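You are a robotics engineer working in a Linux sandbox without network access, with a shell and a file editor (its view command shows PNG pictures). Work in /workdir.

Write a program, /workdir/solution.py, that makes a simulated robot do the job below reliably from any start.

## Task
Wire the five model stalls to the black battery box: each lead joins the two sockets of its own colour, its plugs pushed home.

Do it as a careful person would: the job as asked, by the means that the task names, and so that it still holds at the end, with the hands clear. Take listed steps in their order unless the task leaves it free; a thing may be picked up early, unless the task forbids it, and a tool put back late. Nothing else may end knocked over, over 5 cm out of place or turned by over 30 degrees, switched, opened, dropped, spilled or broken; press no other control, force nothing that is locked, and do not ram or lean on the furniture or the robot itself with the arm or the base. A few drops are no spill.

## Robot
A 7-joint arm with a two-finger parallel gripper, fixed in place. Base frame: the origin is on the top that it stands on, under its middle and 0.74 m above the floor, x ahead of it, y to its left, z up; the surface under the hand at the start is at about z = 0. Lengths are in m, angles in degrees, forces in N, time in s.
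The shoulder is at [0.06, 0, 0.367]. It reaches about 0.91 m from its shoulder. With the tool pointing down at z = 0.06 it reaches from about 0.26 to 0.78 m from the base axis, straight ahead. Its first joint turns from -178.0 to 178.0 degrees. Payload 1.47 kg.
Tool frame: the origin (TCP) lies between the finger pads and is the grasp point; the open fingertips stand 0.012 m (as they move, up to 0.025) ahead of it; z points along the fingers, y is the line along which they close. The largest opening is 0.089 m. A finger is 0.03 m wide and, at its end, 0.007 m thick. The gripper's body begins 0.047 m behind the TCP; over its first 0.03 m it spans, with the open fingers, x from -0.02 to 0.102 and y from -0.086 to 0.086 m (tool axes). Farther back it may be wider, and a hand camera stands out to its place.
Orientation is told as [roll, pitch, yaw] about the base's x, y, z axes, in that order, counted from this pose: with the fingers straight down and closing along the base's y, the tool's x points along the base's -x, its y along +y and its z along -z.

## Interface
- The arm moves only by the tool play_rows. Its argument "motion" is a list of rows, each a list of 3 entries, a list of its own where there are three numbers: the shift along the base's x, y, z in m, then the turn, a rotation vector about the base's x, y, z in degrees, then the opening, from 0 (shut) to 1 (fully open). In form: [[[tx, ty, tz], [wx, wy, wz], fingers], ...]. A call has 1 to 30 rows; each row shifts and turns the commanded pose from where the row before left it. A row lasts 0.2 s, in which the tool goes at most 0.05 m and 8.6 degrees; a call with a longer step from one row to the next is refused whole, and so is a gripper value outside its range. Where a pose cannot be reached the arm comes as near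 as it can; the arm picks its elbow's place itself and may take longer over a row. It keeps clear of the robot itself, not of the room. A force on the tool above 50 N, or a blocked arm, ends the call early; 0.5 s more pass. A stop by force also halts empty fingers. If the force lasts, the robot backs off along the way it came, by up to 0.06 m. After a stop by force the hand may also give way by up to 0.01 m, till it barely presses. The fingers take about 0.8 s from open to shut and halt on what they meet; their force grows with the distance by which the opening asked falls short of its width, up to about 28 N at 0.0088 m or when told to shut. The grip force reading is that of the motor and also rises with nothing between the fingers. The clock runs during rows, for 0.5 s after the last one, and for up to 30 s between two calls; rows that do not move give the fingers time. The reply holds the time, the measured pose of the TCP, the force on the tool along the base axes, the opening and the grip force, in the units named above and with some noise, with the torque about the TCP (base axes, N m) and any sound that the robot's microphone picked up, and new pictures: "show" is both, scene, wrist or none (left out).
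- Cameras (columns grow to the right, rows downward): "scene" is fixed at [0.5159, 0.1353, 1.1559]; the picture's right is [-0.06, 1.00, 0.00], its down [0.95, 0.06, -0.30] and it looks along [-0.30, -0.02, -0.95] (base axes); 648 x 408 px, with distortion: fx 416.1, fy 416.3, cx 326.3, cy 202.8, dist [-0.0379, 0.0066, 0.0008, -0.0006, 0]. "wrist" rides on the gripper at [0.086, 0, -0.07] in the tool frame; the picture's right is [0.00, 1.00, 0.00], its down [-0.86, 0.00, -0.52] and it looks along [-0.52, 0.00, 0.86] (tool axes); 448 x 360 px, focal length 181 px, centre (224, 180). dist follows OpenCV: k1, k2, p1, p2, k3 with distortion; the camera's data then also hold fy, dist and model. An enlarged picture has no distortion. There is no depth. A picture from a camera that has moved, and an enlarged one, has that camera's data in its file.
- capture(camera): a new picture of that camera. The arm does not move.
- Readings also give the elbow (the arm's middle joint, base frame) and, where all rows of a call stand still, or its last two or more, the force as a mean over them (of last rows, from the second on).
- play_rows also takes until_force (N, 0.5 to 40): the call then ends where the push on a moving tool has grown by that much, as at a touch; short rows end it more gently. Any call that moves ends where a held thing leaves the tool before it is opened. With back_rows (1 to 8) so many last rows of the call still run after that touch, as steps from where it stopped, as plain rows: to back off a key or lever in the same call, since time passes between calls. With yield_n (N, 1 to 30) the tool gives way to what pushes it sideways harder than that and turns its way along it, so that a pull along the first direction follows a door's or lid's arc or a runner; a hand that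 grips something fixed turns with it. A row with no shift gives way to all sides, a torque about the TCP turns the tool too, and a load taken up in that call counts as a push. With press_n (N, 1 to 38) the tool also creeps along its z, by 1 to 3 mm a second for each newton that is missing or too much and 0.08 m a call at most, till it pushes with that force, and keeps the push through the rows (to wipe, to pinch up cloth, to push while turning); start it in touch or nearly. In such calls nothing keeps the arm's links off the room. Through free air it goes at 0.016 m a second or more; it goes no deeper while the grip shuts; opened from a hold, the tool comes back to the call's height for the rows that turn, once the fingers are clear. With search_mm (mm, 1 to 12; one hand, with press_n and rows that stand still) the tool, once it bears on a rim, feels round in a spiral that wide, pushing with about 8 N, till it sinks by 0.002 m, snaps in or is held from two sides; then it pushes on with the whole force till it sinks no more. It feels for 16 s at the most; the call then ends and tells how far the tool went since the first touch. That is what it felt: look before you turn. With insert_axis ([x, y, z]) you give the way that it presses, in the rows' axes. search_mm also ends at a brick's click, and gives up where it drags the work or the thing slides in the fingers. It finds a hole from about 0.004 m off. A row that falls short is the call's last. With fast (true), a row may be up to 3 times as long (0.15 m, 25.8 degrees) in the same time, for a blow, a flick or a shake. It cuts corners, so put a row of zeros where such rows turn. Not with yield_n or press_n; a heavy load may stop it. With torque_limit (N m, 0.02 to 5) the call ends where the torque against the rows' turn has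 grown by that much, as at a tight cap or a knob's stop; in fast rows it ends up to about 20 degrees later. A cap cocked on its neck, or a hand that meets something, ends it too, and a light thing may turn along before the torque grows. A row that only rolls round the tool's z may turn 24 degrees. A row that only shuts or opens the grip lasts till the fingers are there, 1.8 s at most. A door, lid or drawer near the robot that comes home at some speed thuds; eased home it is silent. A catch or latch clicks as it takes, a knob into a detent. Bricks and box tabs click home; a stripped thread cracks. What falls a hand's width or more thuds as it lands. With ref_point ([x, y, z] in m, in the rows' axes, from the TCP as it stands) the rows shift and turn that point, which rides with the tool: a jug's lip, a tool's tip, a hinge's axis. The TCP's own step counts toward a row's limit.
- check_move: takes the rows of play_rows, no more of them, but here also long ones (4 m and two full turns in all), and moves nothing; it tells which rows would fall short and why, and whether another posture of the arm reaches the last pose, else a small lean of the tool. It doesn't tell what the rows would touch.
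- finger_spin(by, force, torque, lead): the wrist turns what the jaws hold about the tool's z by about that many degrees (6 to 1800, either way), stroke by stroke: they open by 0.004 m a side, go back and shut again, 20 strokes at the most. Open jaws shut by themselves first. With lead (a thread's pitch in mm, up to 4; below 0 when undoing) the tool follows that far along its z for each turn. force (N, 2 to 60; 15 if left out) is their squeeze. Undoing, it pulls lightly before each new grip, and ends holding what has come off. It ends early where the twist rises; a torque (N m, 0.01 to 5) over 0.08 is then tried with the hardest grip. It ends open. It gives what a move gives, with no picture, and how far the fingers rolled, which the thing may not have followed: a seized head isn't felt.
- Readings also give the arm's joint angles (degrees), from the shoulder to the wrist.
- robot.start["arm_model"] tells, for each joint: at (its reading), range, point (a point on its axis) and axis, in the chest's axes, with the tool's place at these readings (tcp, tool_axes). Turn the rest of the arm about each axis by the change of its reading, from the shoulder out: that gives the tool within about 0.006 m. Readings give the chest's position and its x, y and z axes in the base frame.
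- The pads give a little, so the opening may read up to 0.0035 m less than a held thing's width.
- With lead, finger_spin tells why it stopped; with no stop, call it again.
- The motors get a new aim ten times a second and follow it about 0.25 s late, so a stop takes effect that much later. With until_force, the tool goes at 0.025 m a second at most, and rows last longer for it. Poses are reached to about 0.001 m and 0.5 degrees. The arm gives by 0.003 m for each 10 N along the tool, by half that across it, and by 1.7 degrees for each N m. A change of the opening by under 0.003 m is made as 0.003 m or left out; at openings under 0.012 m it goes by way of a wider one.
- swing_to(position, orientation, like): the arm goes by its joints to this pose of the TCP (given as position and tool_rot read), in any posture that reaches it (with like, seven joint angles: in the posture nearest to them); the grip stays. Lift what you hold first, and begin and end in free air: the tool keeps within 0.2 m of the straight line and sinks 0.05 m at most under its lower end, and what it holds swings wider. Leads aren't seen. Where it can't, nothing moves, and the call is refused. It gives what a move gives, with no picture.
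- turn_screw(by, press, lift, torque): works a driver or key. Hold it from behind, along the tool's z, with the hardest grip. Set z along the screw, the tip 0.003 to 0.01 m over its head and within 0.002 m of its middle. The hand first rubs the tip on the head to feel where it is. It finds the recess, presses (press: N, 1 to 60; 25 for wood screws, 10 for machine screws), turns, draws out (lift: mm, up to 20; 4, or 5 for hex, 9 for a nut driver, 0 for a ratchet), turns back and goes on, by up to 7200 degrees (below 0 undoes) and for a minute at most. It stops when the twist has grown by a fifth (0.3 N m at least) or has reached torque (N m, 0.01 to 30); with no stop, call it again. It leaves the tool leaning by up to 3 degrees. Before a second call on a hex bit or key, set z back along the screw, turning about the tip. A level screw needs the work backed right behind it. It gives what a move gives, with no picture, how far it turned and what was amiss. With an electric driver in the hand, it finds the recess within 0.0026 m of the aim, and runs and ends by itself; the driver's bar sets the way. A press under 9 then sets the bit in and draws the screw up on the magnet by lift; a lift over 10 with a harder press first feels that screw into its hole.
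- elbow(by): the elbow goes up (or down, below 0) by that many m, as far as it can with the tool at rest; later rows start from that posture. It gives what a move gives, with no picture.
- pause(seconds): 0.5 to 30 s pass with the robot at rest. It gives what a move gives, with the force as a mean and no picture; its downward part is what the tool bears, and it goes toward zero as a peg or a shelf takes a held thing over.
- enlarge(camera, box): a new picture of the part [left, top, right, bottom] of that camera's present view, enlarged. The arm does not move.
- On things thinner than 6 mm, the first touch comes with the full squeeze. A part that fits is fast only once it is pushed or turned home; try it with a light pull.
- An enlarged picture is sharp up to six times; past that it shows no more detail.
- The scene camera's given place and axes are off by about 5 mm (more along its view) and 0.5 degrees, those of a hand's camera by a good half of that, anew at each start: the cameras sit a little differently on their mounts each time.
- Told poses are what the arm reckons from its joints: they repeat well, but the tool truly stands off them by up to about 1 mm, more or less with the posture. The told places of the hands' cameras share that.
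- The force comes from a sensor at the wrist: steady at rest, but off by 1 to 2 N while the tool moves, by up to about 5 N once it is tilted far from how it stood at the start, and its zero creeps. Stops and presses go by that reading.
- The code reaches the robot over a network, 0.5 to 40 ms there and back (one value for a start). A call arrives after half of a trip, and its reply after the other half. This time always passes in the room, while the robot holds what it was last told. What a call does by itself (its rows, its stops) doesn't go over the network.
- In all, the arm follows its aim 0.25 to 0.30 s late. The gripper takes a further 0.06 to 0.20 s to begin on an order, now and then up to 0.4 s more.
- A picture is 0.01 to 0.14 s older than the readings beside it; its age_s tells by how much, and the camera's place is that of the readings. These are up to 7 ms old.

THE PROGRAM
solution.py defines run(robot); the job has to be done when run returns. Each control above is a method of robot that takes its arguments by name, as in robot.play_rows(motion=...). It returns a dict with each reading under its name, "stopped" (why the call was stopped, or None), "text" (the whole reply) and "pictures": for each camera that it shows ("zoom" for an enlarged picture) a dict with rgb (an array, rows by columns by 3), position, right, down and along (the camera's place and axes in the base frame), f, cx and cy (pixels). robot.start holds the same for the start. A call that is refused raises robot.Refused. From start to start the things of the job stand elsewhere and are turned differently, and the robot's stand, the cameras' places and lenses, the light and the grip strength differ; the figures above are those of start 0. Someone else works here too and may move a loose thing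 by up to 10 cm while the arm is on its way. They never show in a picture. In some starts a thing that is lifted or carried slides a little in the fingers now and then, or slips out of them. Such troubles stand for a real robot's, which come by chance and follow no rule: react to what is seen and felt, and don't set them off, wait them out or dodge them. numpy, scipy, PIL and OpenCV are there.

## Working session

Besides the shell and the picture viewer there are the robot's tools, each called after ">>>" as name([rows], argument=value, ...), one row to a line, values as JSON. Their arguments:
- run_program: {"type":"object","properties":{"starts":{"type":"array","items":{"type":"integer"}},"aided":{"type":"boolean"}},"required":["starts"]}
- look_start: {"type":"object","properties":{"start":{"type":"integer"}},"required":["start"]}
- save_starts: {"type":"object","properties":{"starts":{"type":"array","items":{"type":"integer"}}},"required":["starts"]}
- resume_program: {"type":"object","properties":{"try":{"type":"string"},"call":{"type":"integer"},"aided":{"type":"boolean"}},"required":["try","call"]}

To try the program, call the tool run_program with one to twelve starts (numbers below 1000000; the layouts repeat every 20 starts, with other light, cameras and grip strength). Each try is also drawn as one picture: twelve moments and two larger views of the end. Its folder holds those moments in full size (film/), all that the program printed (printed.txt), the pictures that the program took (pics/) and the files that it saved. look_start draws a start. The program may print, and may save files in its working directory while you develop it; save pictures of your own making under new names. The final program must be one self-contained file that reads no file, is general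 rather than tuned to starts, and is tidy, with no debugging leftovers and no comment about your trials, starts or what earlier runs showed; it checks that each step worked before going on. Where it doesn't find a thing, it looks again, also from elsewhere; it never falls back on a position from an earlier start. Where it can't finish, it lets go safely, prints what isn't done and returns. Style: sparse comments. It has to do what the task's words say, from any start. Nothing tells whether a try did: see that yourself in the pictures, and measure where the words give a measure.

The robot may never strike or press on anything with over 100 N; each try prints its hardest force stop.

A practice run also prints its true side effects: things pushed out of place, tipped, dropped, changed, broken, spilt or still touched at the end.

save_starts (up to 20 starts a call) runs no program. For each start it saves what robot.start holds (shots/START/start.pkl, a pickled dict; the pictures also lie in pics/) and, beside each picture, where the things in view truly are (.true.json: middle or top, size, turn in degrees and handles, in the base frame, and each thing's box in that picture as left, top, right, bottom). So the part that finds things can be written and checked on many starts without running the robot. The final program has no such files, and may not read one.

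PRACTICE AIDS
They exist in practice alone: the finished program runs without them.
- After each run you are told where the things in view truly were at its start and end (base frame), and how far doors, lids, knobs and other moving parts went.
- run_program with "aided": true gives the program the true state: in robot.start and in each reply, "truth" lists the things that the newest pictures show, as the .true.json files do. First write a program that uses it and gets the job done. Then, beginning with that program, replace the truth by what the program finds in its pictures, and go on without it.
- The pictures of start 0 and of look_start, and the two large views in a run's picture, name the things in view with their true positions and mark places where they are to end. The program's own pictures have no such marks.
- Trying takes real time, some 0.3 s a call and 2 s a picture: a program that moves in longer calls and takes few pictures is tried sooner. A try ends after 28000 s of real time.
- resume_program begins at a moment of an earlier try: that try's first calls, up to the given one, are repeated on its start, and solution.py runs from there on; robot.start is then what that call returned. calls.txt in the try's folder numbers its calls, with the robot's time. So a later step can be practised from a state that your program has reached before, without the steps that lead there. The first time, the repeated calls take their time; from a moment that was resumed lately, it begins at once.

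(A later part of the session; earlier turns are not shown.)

```bash
cd /workdir && cat src/dev.py exp11.py; cat ed.py lg.py; cat t15.py; cat devlib.py
```

```text
import pickle, time
np.set_printoptions(precision=4, suppress=True, linewidth=220, legacy='1.25') if np.__version__ >= '2' else np.set_printoptions(precision=4, suppress=True, linewidth=220)
TRUTH = {'now': [], 'n': 0, 'call': 0}
def log(*a):
    with open('log.txt', 'a') as f:
        print(*a, file=f)
def true_plugs(colour):
    out = []
    for t in TRUTH['now']:
        if t['name'] == colour + ' plug':
            tilt = np.radians(t['tilt']); ax = -np.cos(tilt) * UP + np.sin(tilt) * heading(t['yaw'] - 90.0)
            out.append((np.array(t['centre']) + 0.001 * ax, ax))
    return out
def plug_error(colour, p):
    T = true_plugs(colour)
    if not T: return ''
    c, ax = min(T, key=lambda t: np.linalg.norm(t[0] - p.centre))
    return f'err{((p.centre - c) * 1000).round(1)}mm {np.degrees(np.arccos(np.clip(abs(ax @ p.axis), -1, 1))):.0f}deg'
def model_error(pose):
    for t in TRUTH['now']:
        if t['name'].startswith('model'):
            return f"merr{((pose[:2] - t['centre'][:2]) * 1000).round(1)} {np.degrees(pose[2]) - t['yaw'] - 90:.1f} at {t['centre'][:2]}"
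    return ''
def log_hold(job, colour, prior, near, ns, far, fs):
    a = job.arm; h = job.hold; f = lambda h: f"({h.centre[0]*1000:.1f},{h.centre[1]*1000:.1f},{h.centre[2]*1000:.1f},{h.angle:.0f})"
    T = [t for t in TRUTH['now'] if t['name'] == colour + ' plug']; tr = ''
    side, lean = side_and_lean(a.axes)
    if T:
        t = min(T, key=lambda t: np.linalg.norm(np.array(t['centre']) - a.tcp))
        ang = min([t['tilt'] - lean, -t['tilt'] - lean], key=lambda x: abs(x - h.angle))
        c = (np.array(t['centre']) - a.tcp) @ a.axes + 0.001 * pin_axis(ang)
        d = (h.centre + TIP * pin_axis(h.angle) - c - TIP * pin_axis(ang)) * 1000
        tr = f"true{f(Hold(c, ang))} tiperr {np.hypot(d[0], d[2]):.1f} da {h.angle - ang:.0f}"
    log('  HELD', f(h), 'far' if h is far else 'near' if h is near else 'prior', f'{ns:.2f} {fs:.2f}', tr, 'prior', f(prior), 'near', f(near), 'far', f(far), 'lean', round(lean), 'side', round(side), 'pic', TRUTH['n'] - 1)
def seat_truth(job, colour, k):
    a = job.arm
    view = job.view(a.tcp + a.axes @ job.hold.centre, 3.3)
    h, s = fit_hold(view, job.hold, 0.006, 6, False)
    est = (a.tcp + a.axes @ h.centre)[2] - job.holes()[k][2] - 0.013
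    d = [np.array(t['centre']) - job.holes()[k] for t in TRUTH['now'] if t['name'] == colour + ' plug']
    d = min(d, key=lambda x: np.linalg.norm(x[:2])) if d else None
    return f"vis {est * 1000:.1f}/{s:.2f} true " + ('?' if d is None else f"{(d[2] - 0.014) * 1000:.0f}" if np.linalg.norm(d[:2]) < 0.005 else 'OUT') + f" pic {TRUTH['n'] - 1}"
def final_log(job):
    T = [t for t in TRUTH['now'] if t['name'].endswith(' plug')]
    out = []
    for c in COLOURS:
        for k in job.sockets[c]:
            h = job.holes()[k]; d = [np.array(t['centre']) - h for t in T if t['name'].startswith(c)]
            d = min(d, key=lambda x: np.linalg.norm(x[:2])) if d else None
            out.append(f"{c}{k}:" + ('?' if d is None else f"{(d[2] - 0.014) * 1000:.0f}" if np.linalg.norm(d[:2]) < 0.005 else 'OUT'))
    log('FINAL', *out, 'cpu', round(time.process_time()))
class Spy:
    def __init__(self, robot):
        self.r = robot; self.start = self.last = robot.start; self.Refused = robot.Refused
    def __getattr__(self, name):
        def call(**kw):
            TRUTH['call'] += 1
            try:
                d = getattr(self.r, name)(**kw)
            except self.Refused as e:
                log('  #', TRUTH['call'], name, 'REFUSED', str(e)[:200]); raise
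            if name == 'check_move':
                if d.get('would fall short'): log('  # check', str(d.get('would fall short'))[:200])
            elif name in ('capture', 'enlarge'):
                pic = dict(list(d['pictures'].values())[0]); TRUTH['now'] = d.get('truth') or []
                e = self.last; pic.update(tcp=np.array(e['position']), R=Rotation.from_euler('xyz', e['tool_rot'], degrees=True).as_matrix() @ TOOL_DOWN, opening=e['opening'], truth=d.get('truth'))
                pickle.dump(pic, open(f"v{TRUTH['n']:03d}.pkl", 'wb')); log('  # pic', TRUTH['n']); TRUTH['n'] += 1
            else:
                self.last = d
                opts = {k: v for k, v in kw.items() if k in ('until_force', 'press_n')}
                log('  #', TRUTH['call'], name[:5], opts or '', d['time'], d['position'], np.round(d['joint angles']).astype(int), d['opening'], d['ft_force'], 'g', d.get('finger_force'), d.get('heard') or '', (d['stopped'] or '')[:90])
            return d
        return call

TOUCH = {180.3: (0.2646, 0.1601, 0.0866), 191.2: (0.2604, 0.1526, 0.0858), 169.9: (0.2710, -0.0366, 0.0864), 366.1: (0.2774, -0.1212, 0.0867)}
class A2(Arm):
    def __init__(self, robot):
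        self.robot = robot; self.grip, self.heard = 0.0, ""; self.note(robot.start); self.rebase()
def run(robot):
    arm = A2(robot); touch = np.array(min(TOUCH.values(), key=lambda t: np.linalg.norm(t - arm.tcp))); side = bearing(touch - [0.06, 0, 0])
    R = np.array([heading(side), heading(side + 90), UP]); turn0 = arm.axes.copy()
    f = lambda a, n=1: '(' + ','.join(f'{x:.{n}f}' for x in a) + ')'
    arm.still(3); f0, m0 = np.array(arm.state['ft_force']), np.array(arm.state['moment'])
    def show(tag):
        F = R @ (np.array(arm.state['ft_force']) - f0)
        log(tag, 'cmd', f(R @ (arm.place - touch) * 1000), 'at', f(R @ (arm.tcp - touch) * 1000), 'F', f(F), 'M', f(R @ (np.array(arm.state['moment']) - m0) * 1000, 0),
            'rot', f(R @ Rotation.from_matrix(arm.axes @ turn0.T).as_rotvec(degrees=True)), arm.state['finger_force'], arm.heard, arm.state['stopped'] or '')
        return F
    def go(x, y, z, tag='', step=0.003):
        p = touch + np.array([x, y, z]) / 1000 @ R
        arm.note(robot.play_rows(motion=arm.rows([(p, arm.turn)], step, 7.0))); arm.place = p
        return show(tag)
    for w in (0.005, 0.0):
        arm.fingers(w); show(f'grip{w}')
    log('--- flat'); go(0, 4.5, 2)
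    for z in np.arange(0.5, -8, -1.0):
        if go(0, 4.5, z)[2] > 7: break
    go(0, 4.5, 2); go(0, 0, 2)
    log('--- servo'); c = np.array([0.0, 0.0, 1.0]); F = np.zeros(3)
    for _ in range(14):
        at = R @ (arm.tcp - touch) * 1000
        c += [-0.3 * (F[2] > 1.5) - 0.8 * at[0] * (F[2] > 3), -0.8 * at[1] * (F[2] > 3), -1.5]
        F = go(*c)
        if F[2] > 27 or at[2] < -13 or ('snap' in arm.heard and F[2] > 16): break
import sys
def sub(f,*pairs):
    s=open(f'src/{f}.py').read()
    for a,b in zip(pairs[::2],pairs[1::2]):
        assert s.count(a)==1,(s.count(a),a[:70]); s=s.replace(a,b)
    open(f'src/{f}.py','w').write(s)
def between(f,a,b,new):
    s=open(f'src/{f}.py').read(); assert s.count(a)==1,(s.count(a),a); i=s.index(a); k=s.index(b,i+1) if b else len(s)
    open(f'src/{f}.py','w').write(s[:i]+new+s[k:])
import sys,re
r=sys.argv[1]; want=sys.argv[2:] 
blocks=open(f'runs/{r}/log.txt').read().split('=====')[1:]
for n,b in enumerate(blocks):
    if want and str(n) not in want: continue
    L=b.splitlines(); out=[f'{n}:'+L[0].strip()]
    for l in L[1:]:
        w=l.split(); num=lambda s:[float(x) for x in re.findall(r'-?\d+\.?\d*(?:e-?\d+)?',s)]
        if want:
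            if not l.startswith(('grasp','ways','inspect')) and not l.startswith('  # pic'): print(re.sub(r'\s+',' ',l).replace("{'until_force': ",'u').replace('stopped in row','STOP').replace('the force on the tool changed by as much as was ask','')[:175])
            continue
        if l.startswith('PLAN'): x=num(l); out.append(f'at({x[0]:.2f},{x[1]:.2f},{x[2]:.3f})a{x[3]:.0f}')
        elif l.startswith('SIGHT'): out.append('s'+w[w.index('slope')+1]+'/'+w[w.index('slope')+2])
        elif l.startswith('touch'): x=re.search(r'\] (0\.\d+) \[',L[L.index(l)+1]); out.append('o%.0f'%(1000*float(x.group(1))) if x and abs(float(x.group(1))-.012)>.0007 else '')
        elif l.startswith('  HELD'):
            x=num(l); s=f'h{x[3]:.0f}'+{'far':'F','near':'','prior':'P'}[w[2]]
            if 'tiperr' in w:
                e,da=float(w[w.index('tiperr')+1]),float(w[w.index('da')+1])
                if e>2 or abs(da)>4: s+=f'[e{e:.0f},{da:+.0f}]'
            out.append(s)
        elif l.startswith('PIVOT'): out.append('PIV%.0f'%num(l)[0]+'!'*('True' in l))
        elif l.startswith('track'):
            m=re.search(r'merr\[(.*?)\]',l); e=max(map(abs,num(m.group(1)))) if m else 0
            if e>2: out.append(f'merr{e:.0f}')
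        elif l.startswith('contact'): out.append('c%.1f'%num(l)[2]+'s'*('snap' in l))
        elif l.startswith('SEARCH'): x=num(l); out.append(f'S({x[0]:.0f},{x[1]:.0f},{x[2]:.0f})')
        elif l.startswith('push'): x=num(l); out.append(f'p{x[0]:.0f}:{x[3]:.1f}'+'s'*('snap' in l))
        elif l.startswith('DEPTH'): out.append(f'=>{w[1][0]}{w[3]}T{w[5]}')
        elif l.startswith(('STUCK','HOOKED','LOST','CRASH','FINAL','NOTE')): out.append('!'+' '.join(w[1:] if l.startswith(('STUCK','NOTE')) else w).replace('the ','')[:200 if l.startswith('FINAL') else 50])
        elif 'play_' in l and 'stopped in row' in l and 'as much as' not in l and 'press_n' not in l: out.append('#'+w[1]+'HARD')
    print(' '.join(out))
exec(open('devlib.py').read())
import json
def mock(n):
    st=L(f'shots/{n}/start.pkl'); T=json.load(open(glob.glob(f'shots/{n}/pics/*scene*.true.json')[0]))
    T=T['things']; P=lambda cs:np.mean([t['centre'] for t in T if t['name'].endswith('plug') and t['name'].split()[0] in cs],0); Y=lambda c:[t['yaw'] for t in T if t['name']==c+' plug'][0]+90.
    class R: start=st
    j=Job(R); m=([t for t in T if t['name'].startswith('model')]+[dict(centre=[.23+.025*(n%5),P(['white'])[1]-.235],yaw=-90)])[0]
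    j.pose=np.array([*m['centre'][:2],np.radians(m['yaw']+90)])
    t=Terrain.__new__(Terrain); t.clutter=np.zeros(np.int32(np.round((t.HIGH-t.LOW)/t.CELL)),np.float32); t.clutter[int((0.63+.3)/.002):]=2
    t.boards=[placed(corners((-.03,.22),(-w,w),[0]),(*P(cs)[:2],np.radians(Y(cs[0]))))[:,:2] for cs,w in ((('white','red','blue'),.125),(('yellow','green'),.085))]
    j.terrain=t; j.sockets={'white': (3, 5), 'red': (2, 9), 'yellow': (1, 8), 'green': (4, 7), 'blue': (0, 6)}
    for c in COLOURS:
        j.loose[c]=[Plug(np.array(p['centre']),heading(p['yaw']-90.),1) for p in T if p['name']==c+' plug']
        if j.loose[c]: j.expected[c]=np.mean([p.centre for p in j.loose[c]],0)
    j.redraw(); return j
def one(n):
    global log
    j=mock(n); out=[f'{n} {j.pose.round(2)}']
    for c in j.order():
        if not j.loose[c]: out.append(c[0]+':?'); j.seated|=set(j.sockets[c]); continue
        last=[]; log=lambda *a:last.append(a) if a[0]=='PLAN' else None
        t0=time.time()
        try: p,h,q=j.plan(c,j.loose[c]); s=f'{c[0]}:{h.angle:.0f}/{last[-1][-1]}'
        except Stuck: s=c[0]+':X'
        j.seated.add(j.sockets[c][0]); j.loose[c]=[]
        w=j.trail_side(c,j.expected[c]); B=Plug(placed(np.array([.04,.29*w,.02]),j.pose),heading(55.*w),1)
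        try:
            p,h,q=j.plan(c,[B]); s+=f' {last[-1][-1]}'
            k=j.sockets[c][1]; edge=j.eave(); turn=tool_axes(j.front(),-40.); pl=edge+.02*UP-turn@corner_hold(90.).centre
            cost=j.arm.kin.postures(pl[None],turn[None])[1].min(); s+=f' p{cost:.1f}/{j.terrain.sink(j.shut_hand,pl,turn)[0]>0:d}'
            box=j.sockets[c][0]; s+=' s%d'%j.clear_sides(Hold(np.array([.013,0,.032]),18.),k,60*np.sign(HOLES[k,1]-HOLES[box,1]))[0][1]
        except Stuck: s+=' X'
        j.seated.add(j.sockets[c][1]); out.append(s)
    return ' | '.join(out)+f' t{time.time()-t0:.1f}'
if __name__=='__main__':
    from multiprocessing import Pool
    for r in Pool(2).imap(one,range(20)): print(r,flush=True)
import pickle,glob,sys,time
src=''.join(open(f'src/{n}.py').read() for n in open('order.txt').read().split())
exec(compile(src,'all','exec'))
log=lambda *a:None
plug_error=lambda *a:''
np.set_printoptions(precision=4,suppress=True,linewidth=170)
def L(f): return pickle.load(open(f,'rb'))
def V(f,mount=np.zeros(6)):
    p=L(f); v=View(p,p['tcp'],p['R'],p['opening'],mount); v.truth=p.get('truth'); return v
PAL={'white':(255,255,255),'red':(0,0,255),'yellow':(0,255,255),'green':(0,255,0),'blue':(255,60,0)}
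def tintpic(v):
    o=sum(v.tints[c][...,None]*np.array(PAL[c]) for c in COLOURS)+(1-v.clear)[...,None]*np.array([80,0,80])
    return np.uint8(np.clip(o,0,255))
def sheet(ims,cols,name='v/a.png'):
    ims=list(ims)
    h=max(i.shape[0] for i in ims); w=max(i.shape[1] for i in ims)
    M=np.zeros((-(-len(ims)//cols)*h,cols*w,3),np.uint8)
    for k,i in enumerate(ims): M[k//cols*h:k//cols*h+i.shape[0],k%cols*w:k%cols*w+i.shape[1]]=i
    cv2.imwrite(name,M)
```

```bash
cd /workdir && sed -n 480,535p src/job.py; cat build.py; ls runs; ls runs/024* | head -30
```

```text
        if far_score > max(0.44, near_score + 0.05):
            self.hold = far
        elif near_score > 0.385:
            self.hold = near
        log_hold(self, colour, prior, near, near_score, far, far_score)  # DEV
        self.doubts = 0 if self.hold is not prior or near_score > 0.29 else self.doubts + 1
        if self.doubts > 1:
            raise Stuck(f"the {colour} plug is not to be made out in the fingers")
        return view

    def follow(self, colour, ways, gently):
        """Runs along the best way that is in the arm's reach; `gently` stops where the cord pulls."""
        arm = self.arm
        for _, poses in ways[:6]:
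            if arm.in_reach(poses):
                done = arm.feel_along(poses) if gently else arm.play(poses)
                if not self.holding():
                    raise Stuck(f"the {colour} plug slipped out of the fingers")
                if not done:
                    raise Stuck(f"the arm was held back on its way with the {colour} plug")
                return
        raise Stuck(f"the arm finds no way with the {colour} plug")

    def bring(self, colour, ways):
        """Takes the held plug from where it is to the best of some stations, by way of their height."""
        start = self.here()
        ways = [(cost, [start, station(lifted(start[:3], end[2]), *start[3:]), end]) for cost, end in ways]
        self.follow(colour, self.ranked(self.arm.q, self.hold, ways), True)

    def tip_down(self, colour, goal):
        """Turns the plug in the fingers till it points nearly along them, by pushing its pin against a roof's edge."""
        arm, out = self.arm, heading(self.front())
        self.look_at_model(self.eave())
        leans = [max(lean, 15.0 - self.hold.angle) for lean in (-40.0, -30.0, -20.0, -10.0)]
        firsts = [(self.tipping(lean, goal)[0], lean) for lean in leans if self.clear(self.tipping(lean, goal))]
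        self.bring(colour, [(lean / 5, station(place + turn @ self.hold.centre, self.front(), lean))
                            for (place, turn), lean in firsts])
        self.measure(colour)
        self.track([self.view(self.eave(), 1.6)])
        poses = self.tipping(side_and_lean(arm.turn)[1], goal)
        if not arm.feel_along(poses[1:3]):
            raise Stuck(f"the {colour} plug met something before the roof")
        arm.line(poses[3][0], step=0.003, until_force=3)
        done = arm.play(poses[4:], step=0.003, until_force=14)
        log('PIVOT', arm.state['ft_force'], not done, ((arm.place - arm.tcp) * 1000).round(1))  # DEV
        if done:
            # The arm gives under the push, and lags by that much.
            arm.line(arm.place + np.clip((arm.place - arm.tcp) @ out, 0, 0.006) * out, step=0.002, until_force=5)
        x, _, z = (self.eave() - arm.tcp) @ arm.axes - self.hold.centre + 0.013 * pin_axis(self.hold.angle)
        self.hold = swung(self.hold, min(self.hold.angle, np.degrees(np.arctan2(x, z)) - 1))
        back = arm.tcp + 0.012 * tool_axes(self.front(), self.hold.angle + side_and_lean(arm.turn)[1] - 120)[:, 2]
        arm.play([(back, arm.turn), (back + 0.035 * UP, arm.turn)], step=0.008)
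        self.measure(colour, 8.0)

    def approach(self, colour, socket):
        """To over a socket, the camera turned the way the cord runs."""
import sys
final='final' in sys.argv
names=open('order.txt').read().split()
s=''.join(open(f'src/{n}.py').read() for n in names)
if final: s=''.join(l for l in s.splitlines(True) if '# DEV' not in l)
else: s+=open('src/dev.py').read()
for a in sys.argv[1:]:
    if a.endswith('.py'): s+=open(a).read()
open('solution.py','w').write(s); compile(s,'solution.py','exec'); print(len(s.splitlines()),'lines')
import symtable,builtins
top=symtable.symtable(s,'s','exec'); known={x.get_name() for x in top.get_symbols() if x.is_assigned() or x.is_imported() or x.is_namespace()}|set(dir(builtins))
def walk(t):
    for x in t.get_symbols():
        if x.is_referenced() and x.is_global() and x.get_name() not in known: print('UNDEFINED',x.get_name(),'in',t.get_name())
    for c in t.get_children(): walk(c)
walk(top)
002_start0
003_start0
004_start0
005_start0
006_start0
007_start0
007_start1
007_start12
007_start19
007_start27
007_start4
008_start0
009_start0
010_start0
011_start0
011_start12
011_start4
012_start4
013_start4
014_start0
014_start1
014_start10
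014_start12
014_start2
014_start3
014_start4
014_start5
014_start6
014_start7
014_start8
014_start9
015_start0
015_start3
015_start4
015_start5
015_start7
015_start9
016_start0
016_start3
016_start4
016_start5
016_start7
016_start9
017_start0
017_start3
017_start4
017_start7
018_start0
018_start3
018_start4
018_start7
019_start0
019_start3
019_start4
019_start7
020_start0
020_start3
020_start4
020_start7
021_start0
021_start1
021_start10
021_start12
021_start19
021_start3
021_start4
021_start5
021_start6
021_start7
021_start8
021_start9
022_start0
022_start12
022_start4
022_start7
023_start1
023_start15
023_start4
023_start7
024_start1
024_start11
024_start13
024_start15
024_start4
024_start7
025_start1
026_start1
027_start1
028_start11
runs/024_start1:
calls.txt
film
film.png
log.txt
pics
printed.txt
solution.py
v000.pkl
v001.pkl
v002.pkl
v003.pkl
v004.pkl
v005.pkl
v006.pkl
v007.pkl
v008.pkl
v009.pkl
v010.pkl
v011.pkl
v012.pkl
v013.pkl
v014.pkl
v015.pkl
v016.pkl
v017.pkl
v018.pkl
v019.pkl
v020.pkl
v021.pkl
```

```bash
cd /workdir && for r in runs/027* runs/028*; do echo == $r; cat $r/log.txt | cut -c1-150; done; cat s2.py s3.py
```

```text
== runs/027_start1
grip0.005 cmd (-0.1,-0.3,3.0) at (-0.0,-0.2,2.7) F (-0.1,-0.0,0.1) M (8,-6,0) rot (0.0,0.0,0.0) 28.0  
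grip0.0 cmd (-0.1,-0.3,3.0) at (-0.1,-0.2,2.7) F (-0.1,-0.0,0.1) M (8,-6,-10) rot (0.0,0.0,0.0) 27.8  
--- flat
 cmd (-0.0,4.5,2.0) at (0.1,4.5,1.4) F (-0.3,-0.0,0.0) M (10,-20,0) rot (0.0,0.0,0.0) 27.5  
 cmd (-0.0,4.5,0.5) at (0.3,4.6,0.0) F (-0.3,-0.1,0.0) M (19,-40,0) rot (0.0,0.0,0.0) 27.9  
 cmd (-0.0,4.5,-0.5) at (0.5,4.7,-0.3) F (-0.8,-0.2,2.7) M (36,-3,-10) rot (0.0,0.0,0.0) 28.0  
 cmd (-0.0,4.5,-1.5) at (0.6,4.6,-0.3) F (-2.2,-0.4,7.0) M (23,46,0) rot (-0.0,0.1,0.0) 27.9  
 cmd (-0.0,4.5,-2.5) at (0.7,4.6,-0.3) F (-3.1,-0.6,10.2) M (38,97,0) rot (-0.0,0.1,0.1) 28.0  
 cmd (-0.0,4.5,2.0) at (0.1,4.7,1.6) F (-0.3,-0.2,-0.1) M (32,-25,-10) rot (0.0,0.0,0.0) 27.6  
 cmd (0.0,0.0,2.0) at (0.1,0.3,1.5) F (-0.1,-0.1,0.0) M (14,2,-10) rot (0.0,0.0,0.0) 28.1  
--- servo
 cmd (0.0,0.0,-0.5) at (0.4,0.2,-0.5) F (-0.2,-0.6,0.8) M (-11,-30,0) rot (-0.1,-0.0,0.0) 28.4  
 cmd (0.0,0.0,-2.0) at (0.5,0.3,-1.3) F (-0.8,-0.7,3.6) M (22,-4,-10) rot (-0.1,-0.0,0.0) 28.3  
 cmd (-0.7,-0.3,-3.5) at (0.2,-0.1,-2.0) F (-0.7,1.1,5.8) M (107,-58,10) rot (0.1,-0.2,0.1) 27.8  
 cmd (-1.1,-0.2,-5.0) at (0.3,0.2,-2.9) F (-0.1,-0.7,7.4) M (37,-67,-10) rot (-0.0,-0.2,0.0) 27.8  
 cmd (-1.7,-0.3,-6.5) at (0.1,0.2,-3.4) F (-0.1,-0.1,10.0) M (70,-105,-10) rot (0.1,-0.4,0.1) 27.8  
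 cmd (-2.1,-0.4,-8.0) at (0.1,0.2,-4.4) F (-0.6,-0.1,11.5) M (84,-104,-10) rot (0.1,-0.4,0.1) 28.0  
 cmd (-2.5,-0.6,-9.5) at (0.1,0.2,-4.9) F (-1.3,-0.1,14.8) M (82,-90,0) rot (0.1,-0.4,0.1) 27.9  
 cmd (-2.9,-0.7,-11.0) at (0.2,-0.1,-5.5) F (-1.2,0.7,17.5) M (140,-97,10) rot (0.1,-0.5,0.1) 27.2  
 cmd (-3.3,-0.6,-12.5) at (0.1,-0.1,-5.9) F (-1.3,-0.7,19.7) M (58,-121,0) rot (0.0,-0.5,0.0) 27.8  
 cmd (-3.6,-0.6,-14.0) at (0.0,0.0,-10.0) F (1.0,-1.2,12.7) M (28,-175,-10) rot (-0.0,-0.7,-0.0) 28.1 snap 
 cmd (-3.9,-0.6,-15.5) at (0.0,0.0,-10.0) F (-0.4,-1.2,17.3) M (73,-134,-10) rot (0.1,-0.6,-0.1) 27.9 snap 
== runs/028_start11
grip0.005 cmd (-0.1,-0.0,3.2) at (-0.3,-0.0,3.2) F (0.0,0.0,-0.2) M (0,0,0) rot (-0.0,0.1,-0.0) 16.6  
grip0.0 cmd (-0.1,-0.0,3.2) at (-0.3,-0.1,3.2) F (0.0,0.0,-0.1) M (-2,14,0) rot (-0.0,0.1,-0.0) 16.8  
--- flat
 cmd (0.0,4.5,2.0) at (0.2,4.7,1.9) F (-0.1,0.1,-0.2) M (2,-14,10) rot (-0.0,0.1,-0.0) 17.3  
 cmd (0.0,4.5,0.5) at (-0.6,4.3,0.5) F (-0.8,-0.4,3.7) M (-2,14,-10) rot (-0.0,0.1,-0.1) 17.1  
 cmd (0.0,4.5,-0.5) at (-0.6,4.2,0.5) F (-1.8,-0.4,7.0) M (22,46,0) rot (-0.1,0.2,0.0) 16.8  
 cmd (0.0,4.5,-1.5) at (-0.6,4.2,0.5) F (-2.5,-0.3,10.3) M (17,88,0) rot (-0.1,0.2,0.0) 16.8  
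 cmd (0.0,4.5,2.0) at (-0.4,4.2,1.6) F (-0.1,0.1,-0.2) M (2,-14,0) rot (-0.0,0.1,-0.0) 17.3  
 cmd (0.0,0.0,2.0) at (0.0,0.5,1.5) F (-0.1,0.1,-0.3) M (0,0,0) rot (-0.0,0.1,-0.0) 16.9  
--- servo
 cmd (0.0,0.0,-0.5) at (-0.3,0.1,-0.1) F (-0.0,0.3,2.6) M (42,6,-10) rot (0.1,0.0,-0.0) 17.2  
 cmd (-0.3,-0.0,-2.0) at (-0.0,0.1,-1.0) F (-0.6,0.2,4.4) M (18,24,0) rot (-0.0,0.1,-0.0) 16.7  
 cmd (-0.6,-0.1,-3.5) at (-0.1,-0.1,-1.9) F (-0.5,1.1,6.8) M (112,15,0) rot (0.1,0.0,0.1) 16.8  
 cmd (-0.8,-0.0,-5.0) at (-0.1,-0.1,-2.2) F (-1.1,1.6,8.7) M (104,21,20) rot (0.2,0.1,0.0) 17.4  
 cmd (-1.1,0.0,-6.5) at (-0.3,-0.1,-3.5) F (-1.3,-0.2,11.5) M (18,24,0) rot (0.0,0.0,0.0) 17.1  
 cmd (-1.1,0.1,-8.0) at (-0.2,-0.4,-4.0) F (-2.4,0.6,14.2) M (67,88,0) rot (0.1,0.0,0.1) 17.0  
 cmd (-1.3,0.4,-9.5) at (0.0,0.0,-4.7) F (-2.3,-0.5,16.9) M (3,86,0) rot (0.0,0.0,0.0) 17.1  
 cmd (-1.6,0.4,-11.0) at (1.1,0.3,-8.1) F (0.6,-0.2,9.3) M (38,-66,-10) rot (-0.0,-0.2,0.0) 16.9 snap 
 cmd (-2.8,0.2,-12.5) at (0.8,0.5,-8.9) F (1.8,0.2,9.5) M (49,-100,-10) rot (0.1,-0.5,0.0) 16.9 snap 
 cmd (-3.7,-0.2,-14.0) at (0.8,0.5,-9.1) F (1.9,2.0,12.6) M (59,-70,-10) rot (0.1,-0.5,0.1) 17.2 snap 
 cmd (-4.6,-0.7,-15.5) at (0.6,0.7,-9.1) F (1.5,1.3,18.9) M (45,-72,0) rot (0.1,-0.7,0.1) 17.2 snap 
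exec(open('ov.py').read().split("\nif __"+"name__")[0])
ims=[]
for a in sys.argv[2:]:
    s,n=a.split('/'); r=f'{sys.argv[1]}_start{s}'
    v=V(f'runs/{r}/v{int(n):03d}.pkl',mount_of(r))
    ims+=[v.rgb[...,::-1],tintpic(v)]
sheet(ims,4)
exec(open('ov.py').read().split("\nif __"+"name__")[0])
ims=[]
for a in sys.argv[2:]:
    s,n=a.split('/'); r=f'{sys.argv[1]}_start{s}'
    v=V(f'runs/{r}/v{int(n):03d}.pkl',mount_of(r)); im=v.rgb[...,::-1].copy(); cv2.putText(im,a,(4,18),0,.6,(0,255,255),2)
    ims+=[im]
sheet(ims,4)
```

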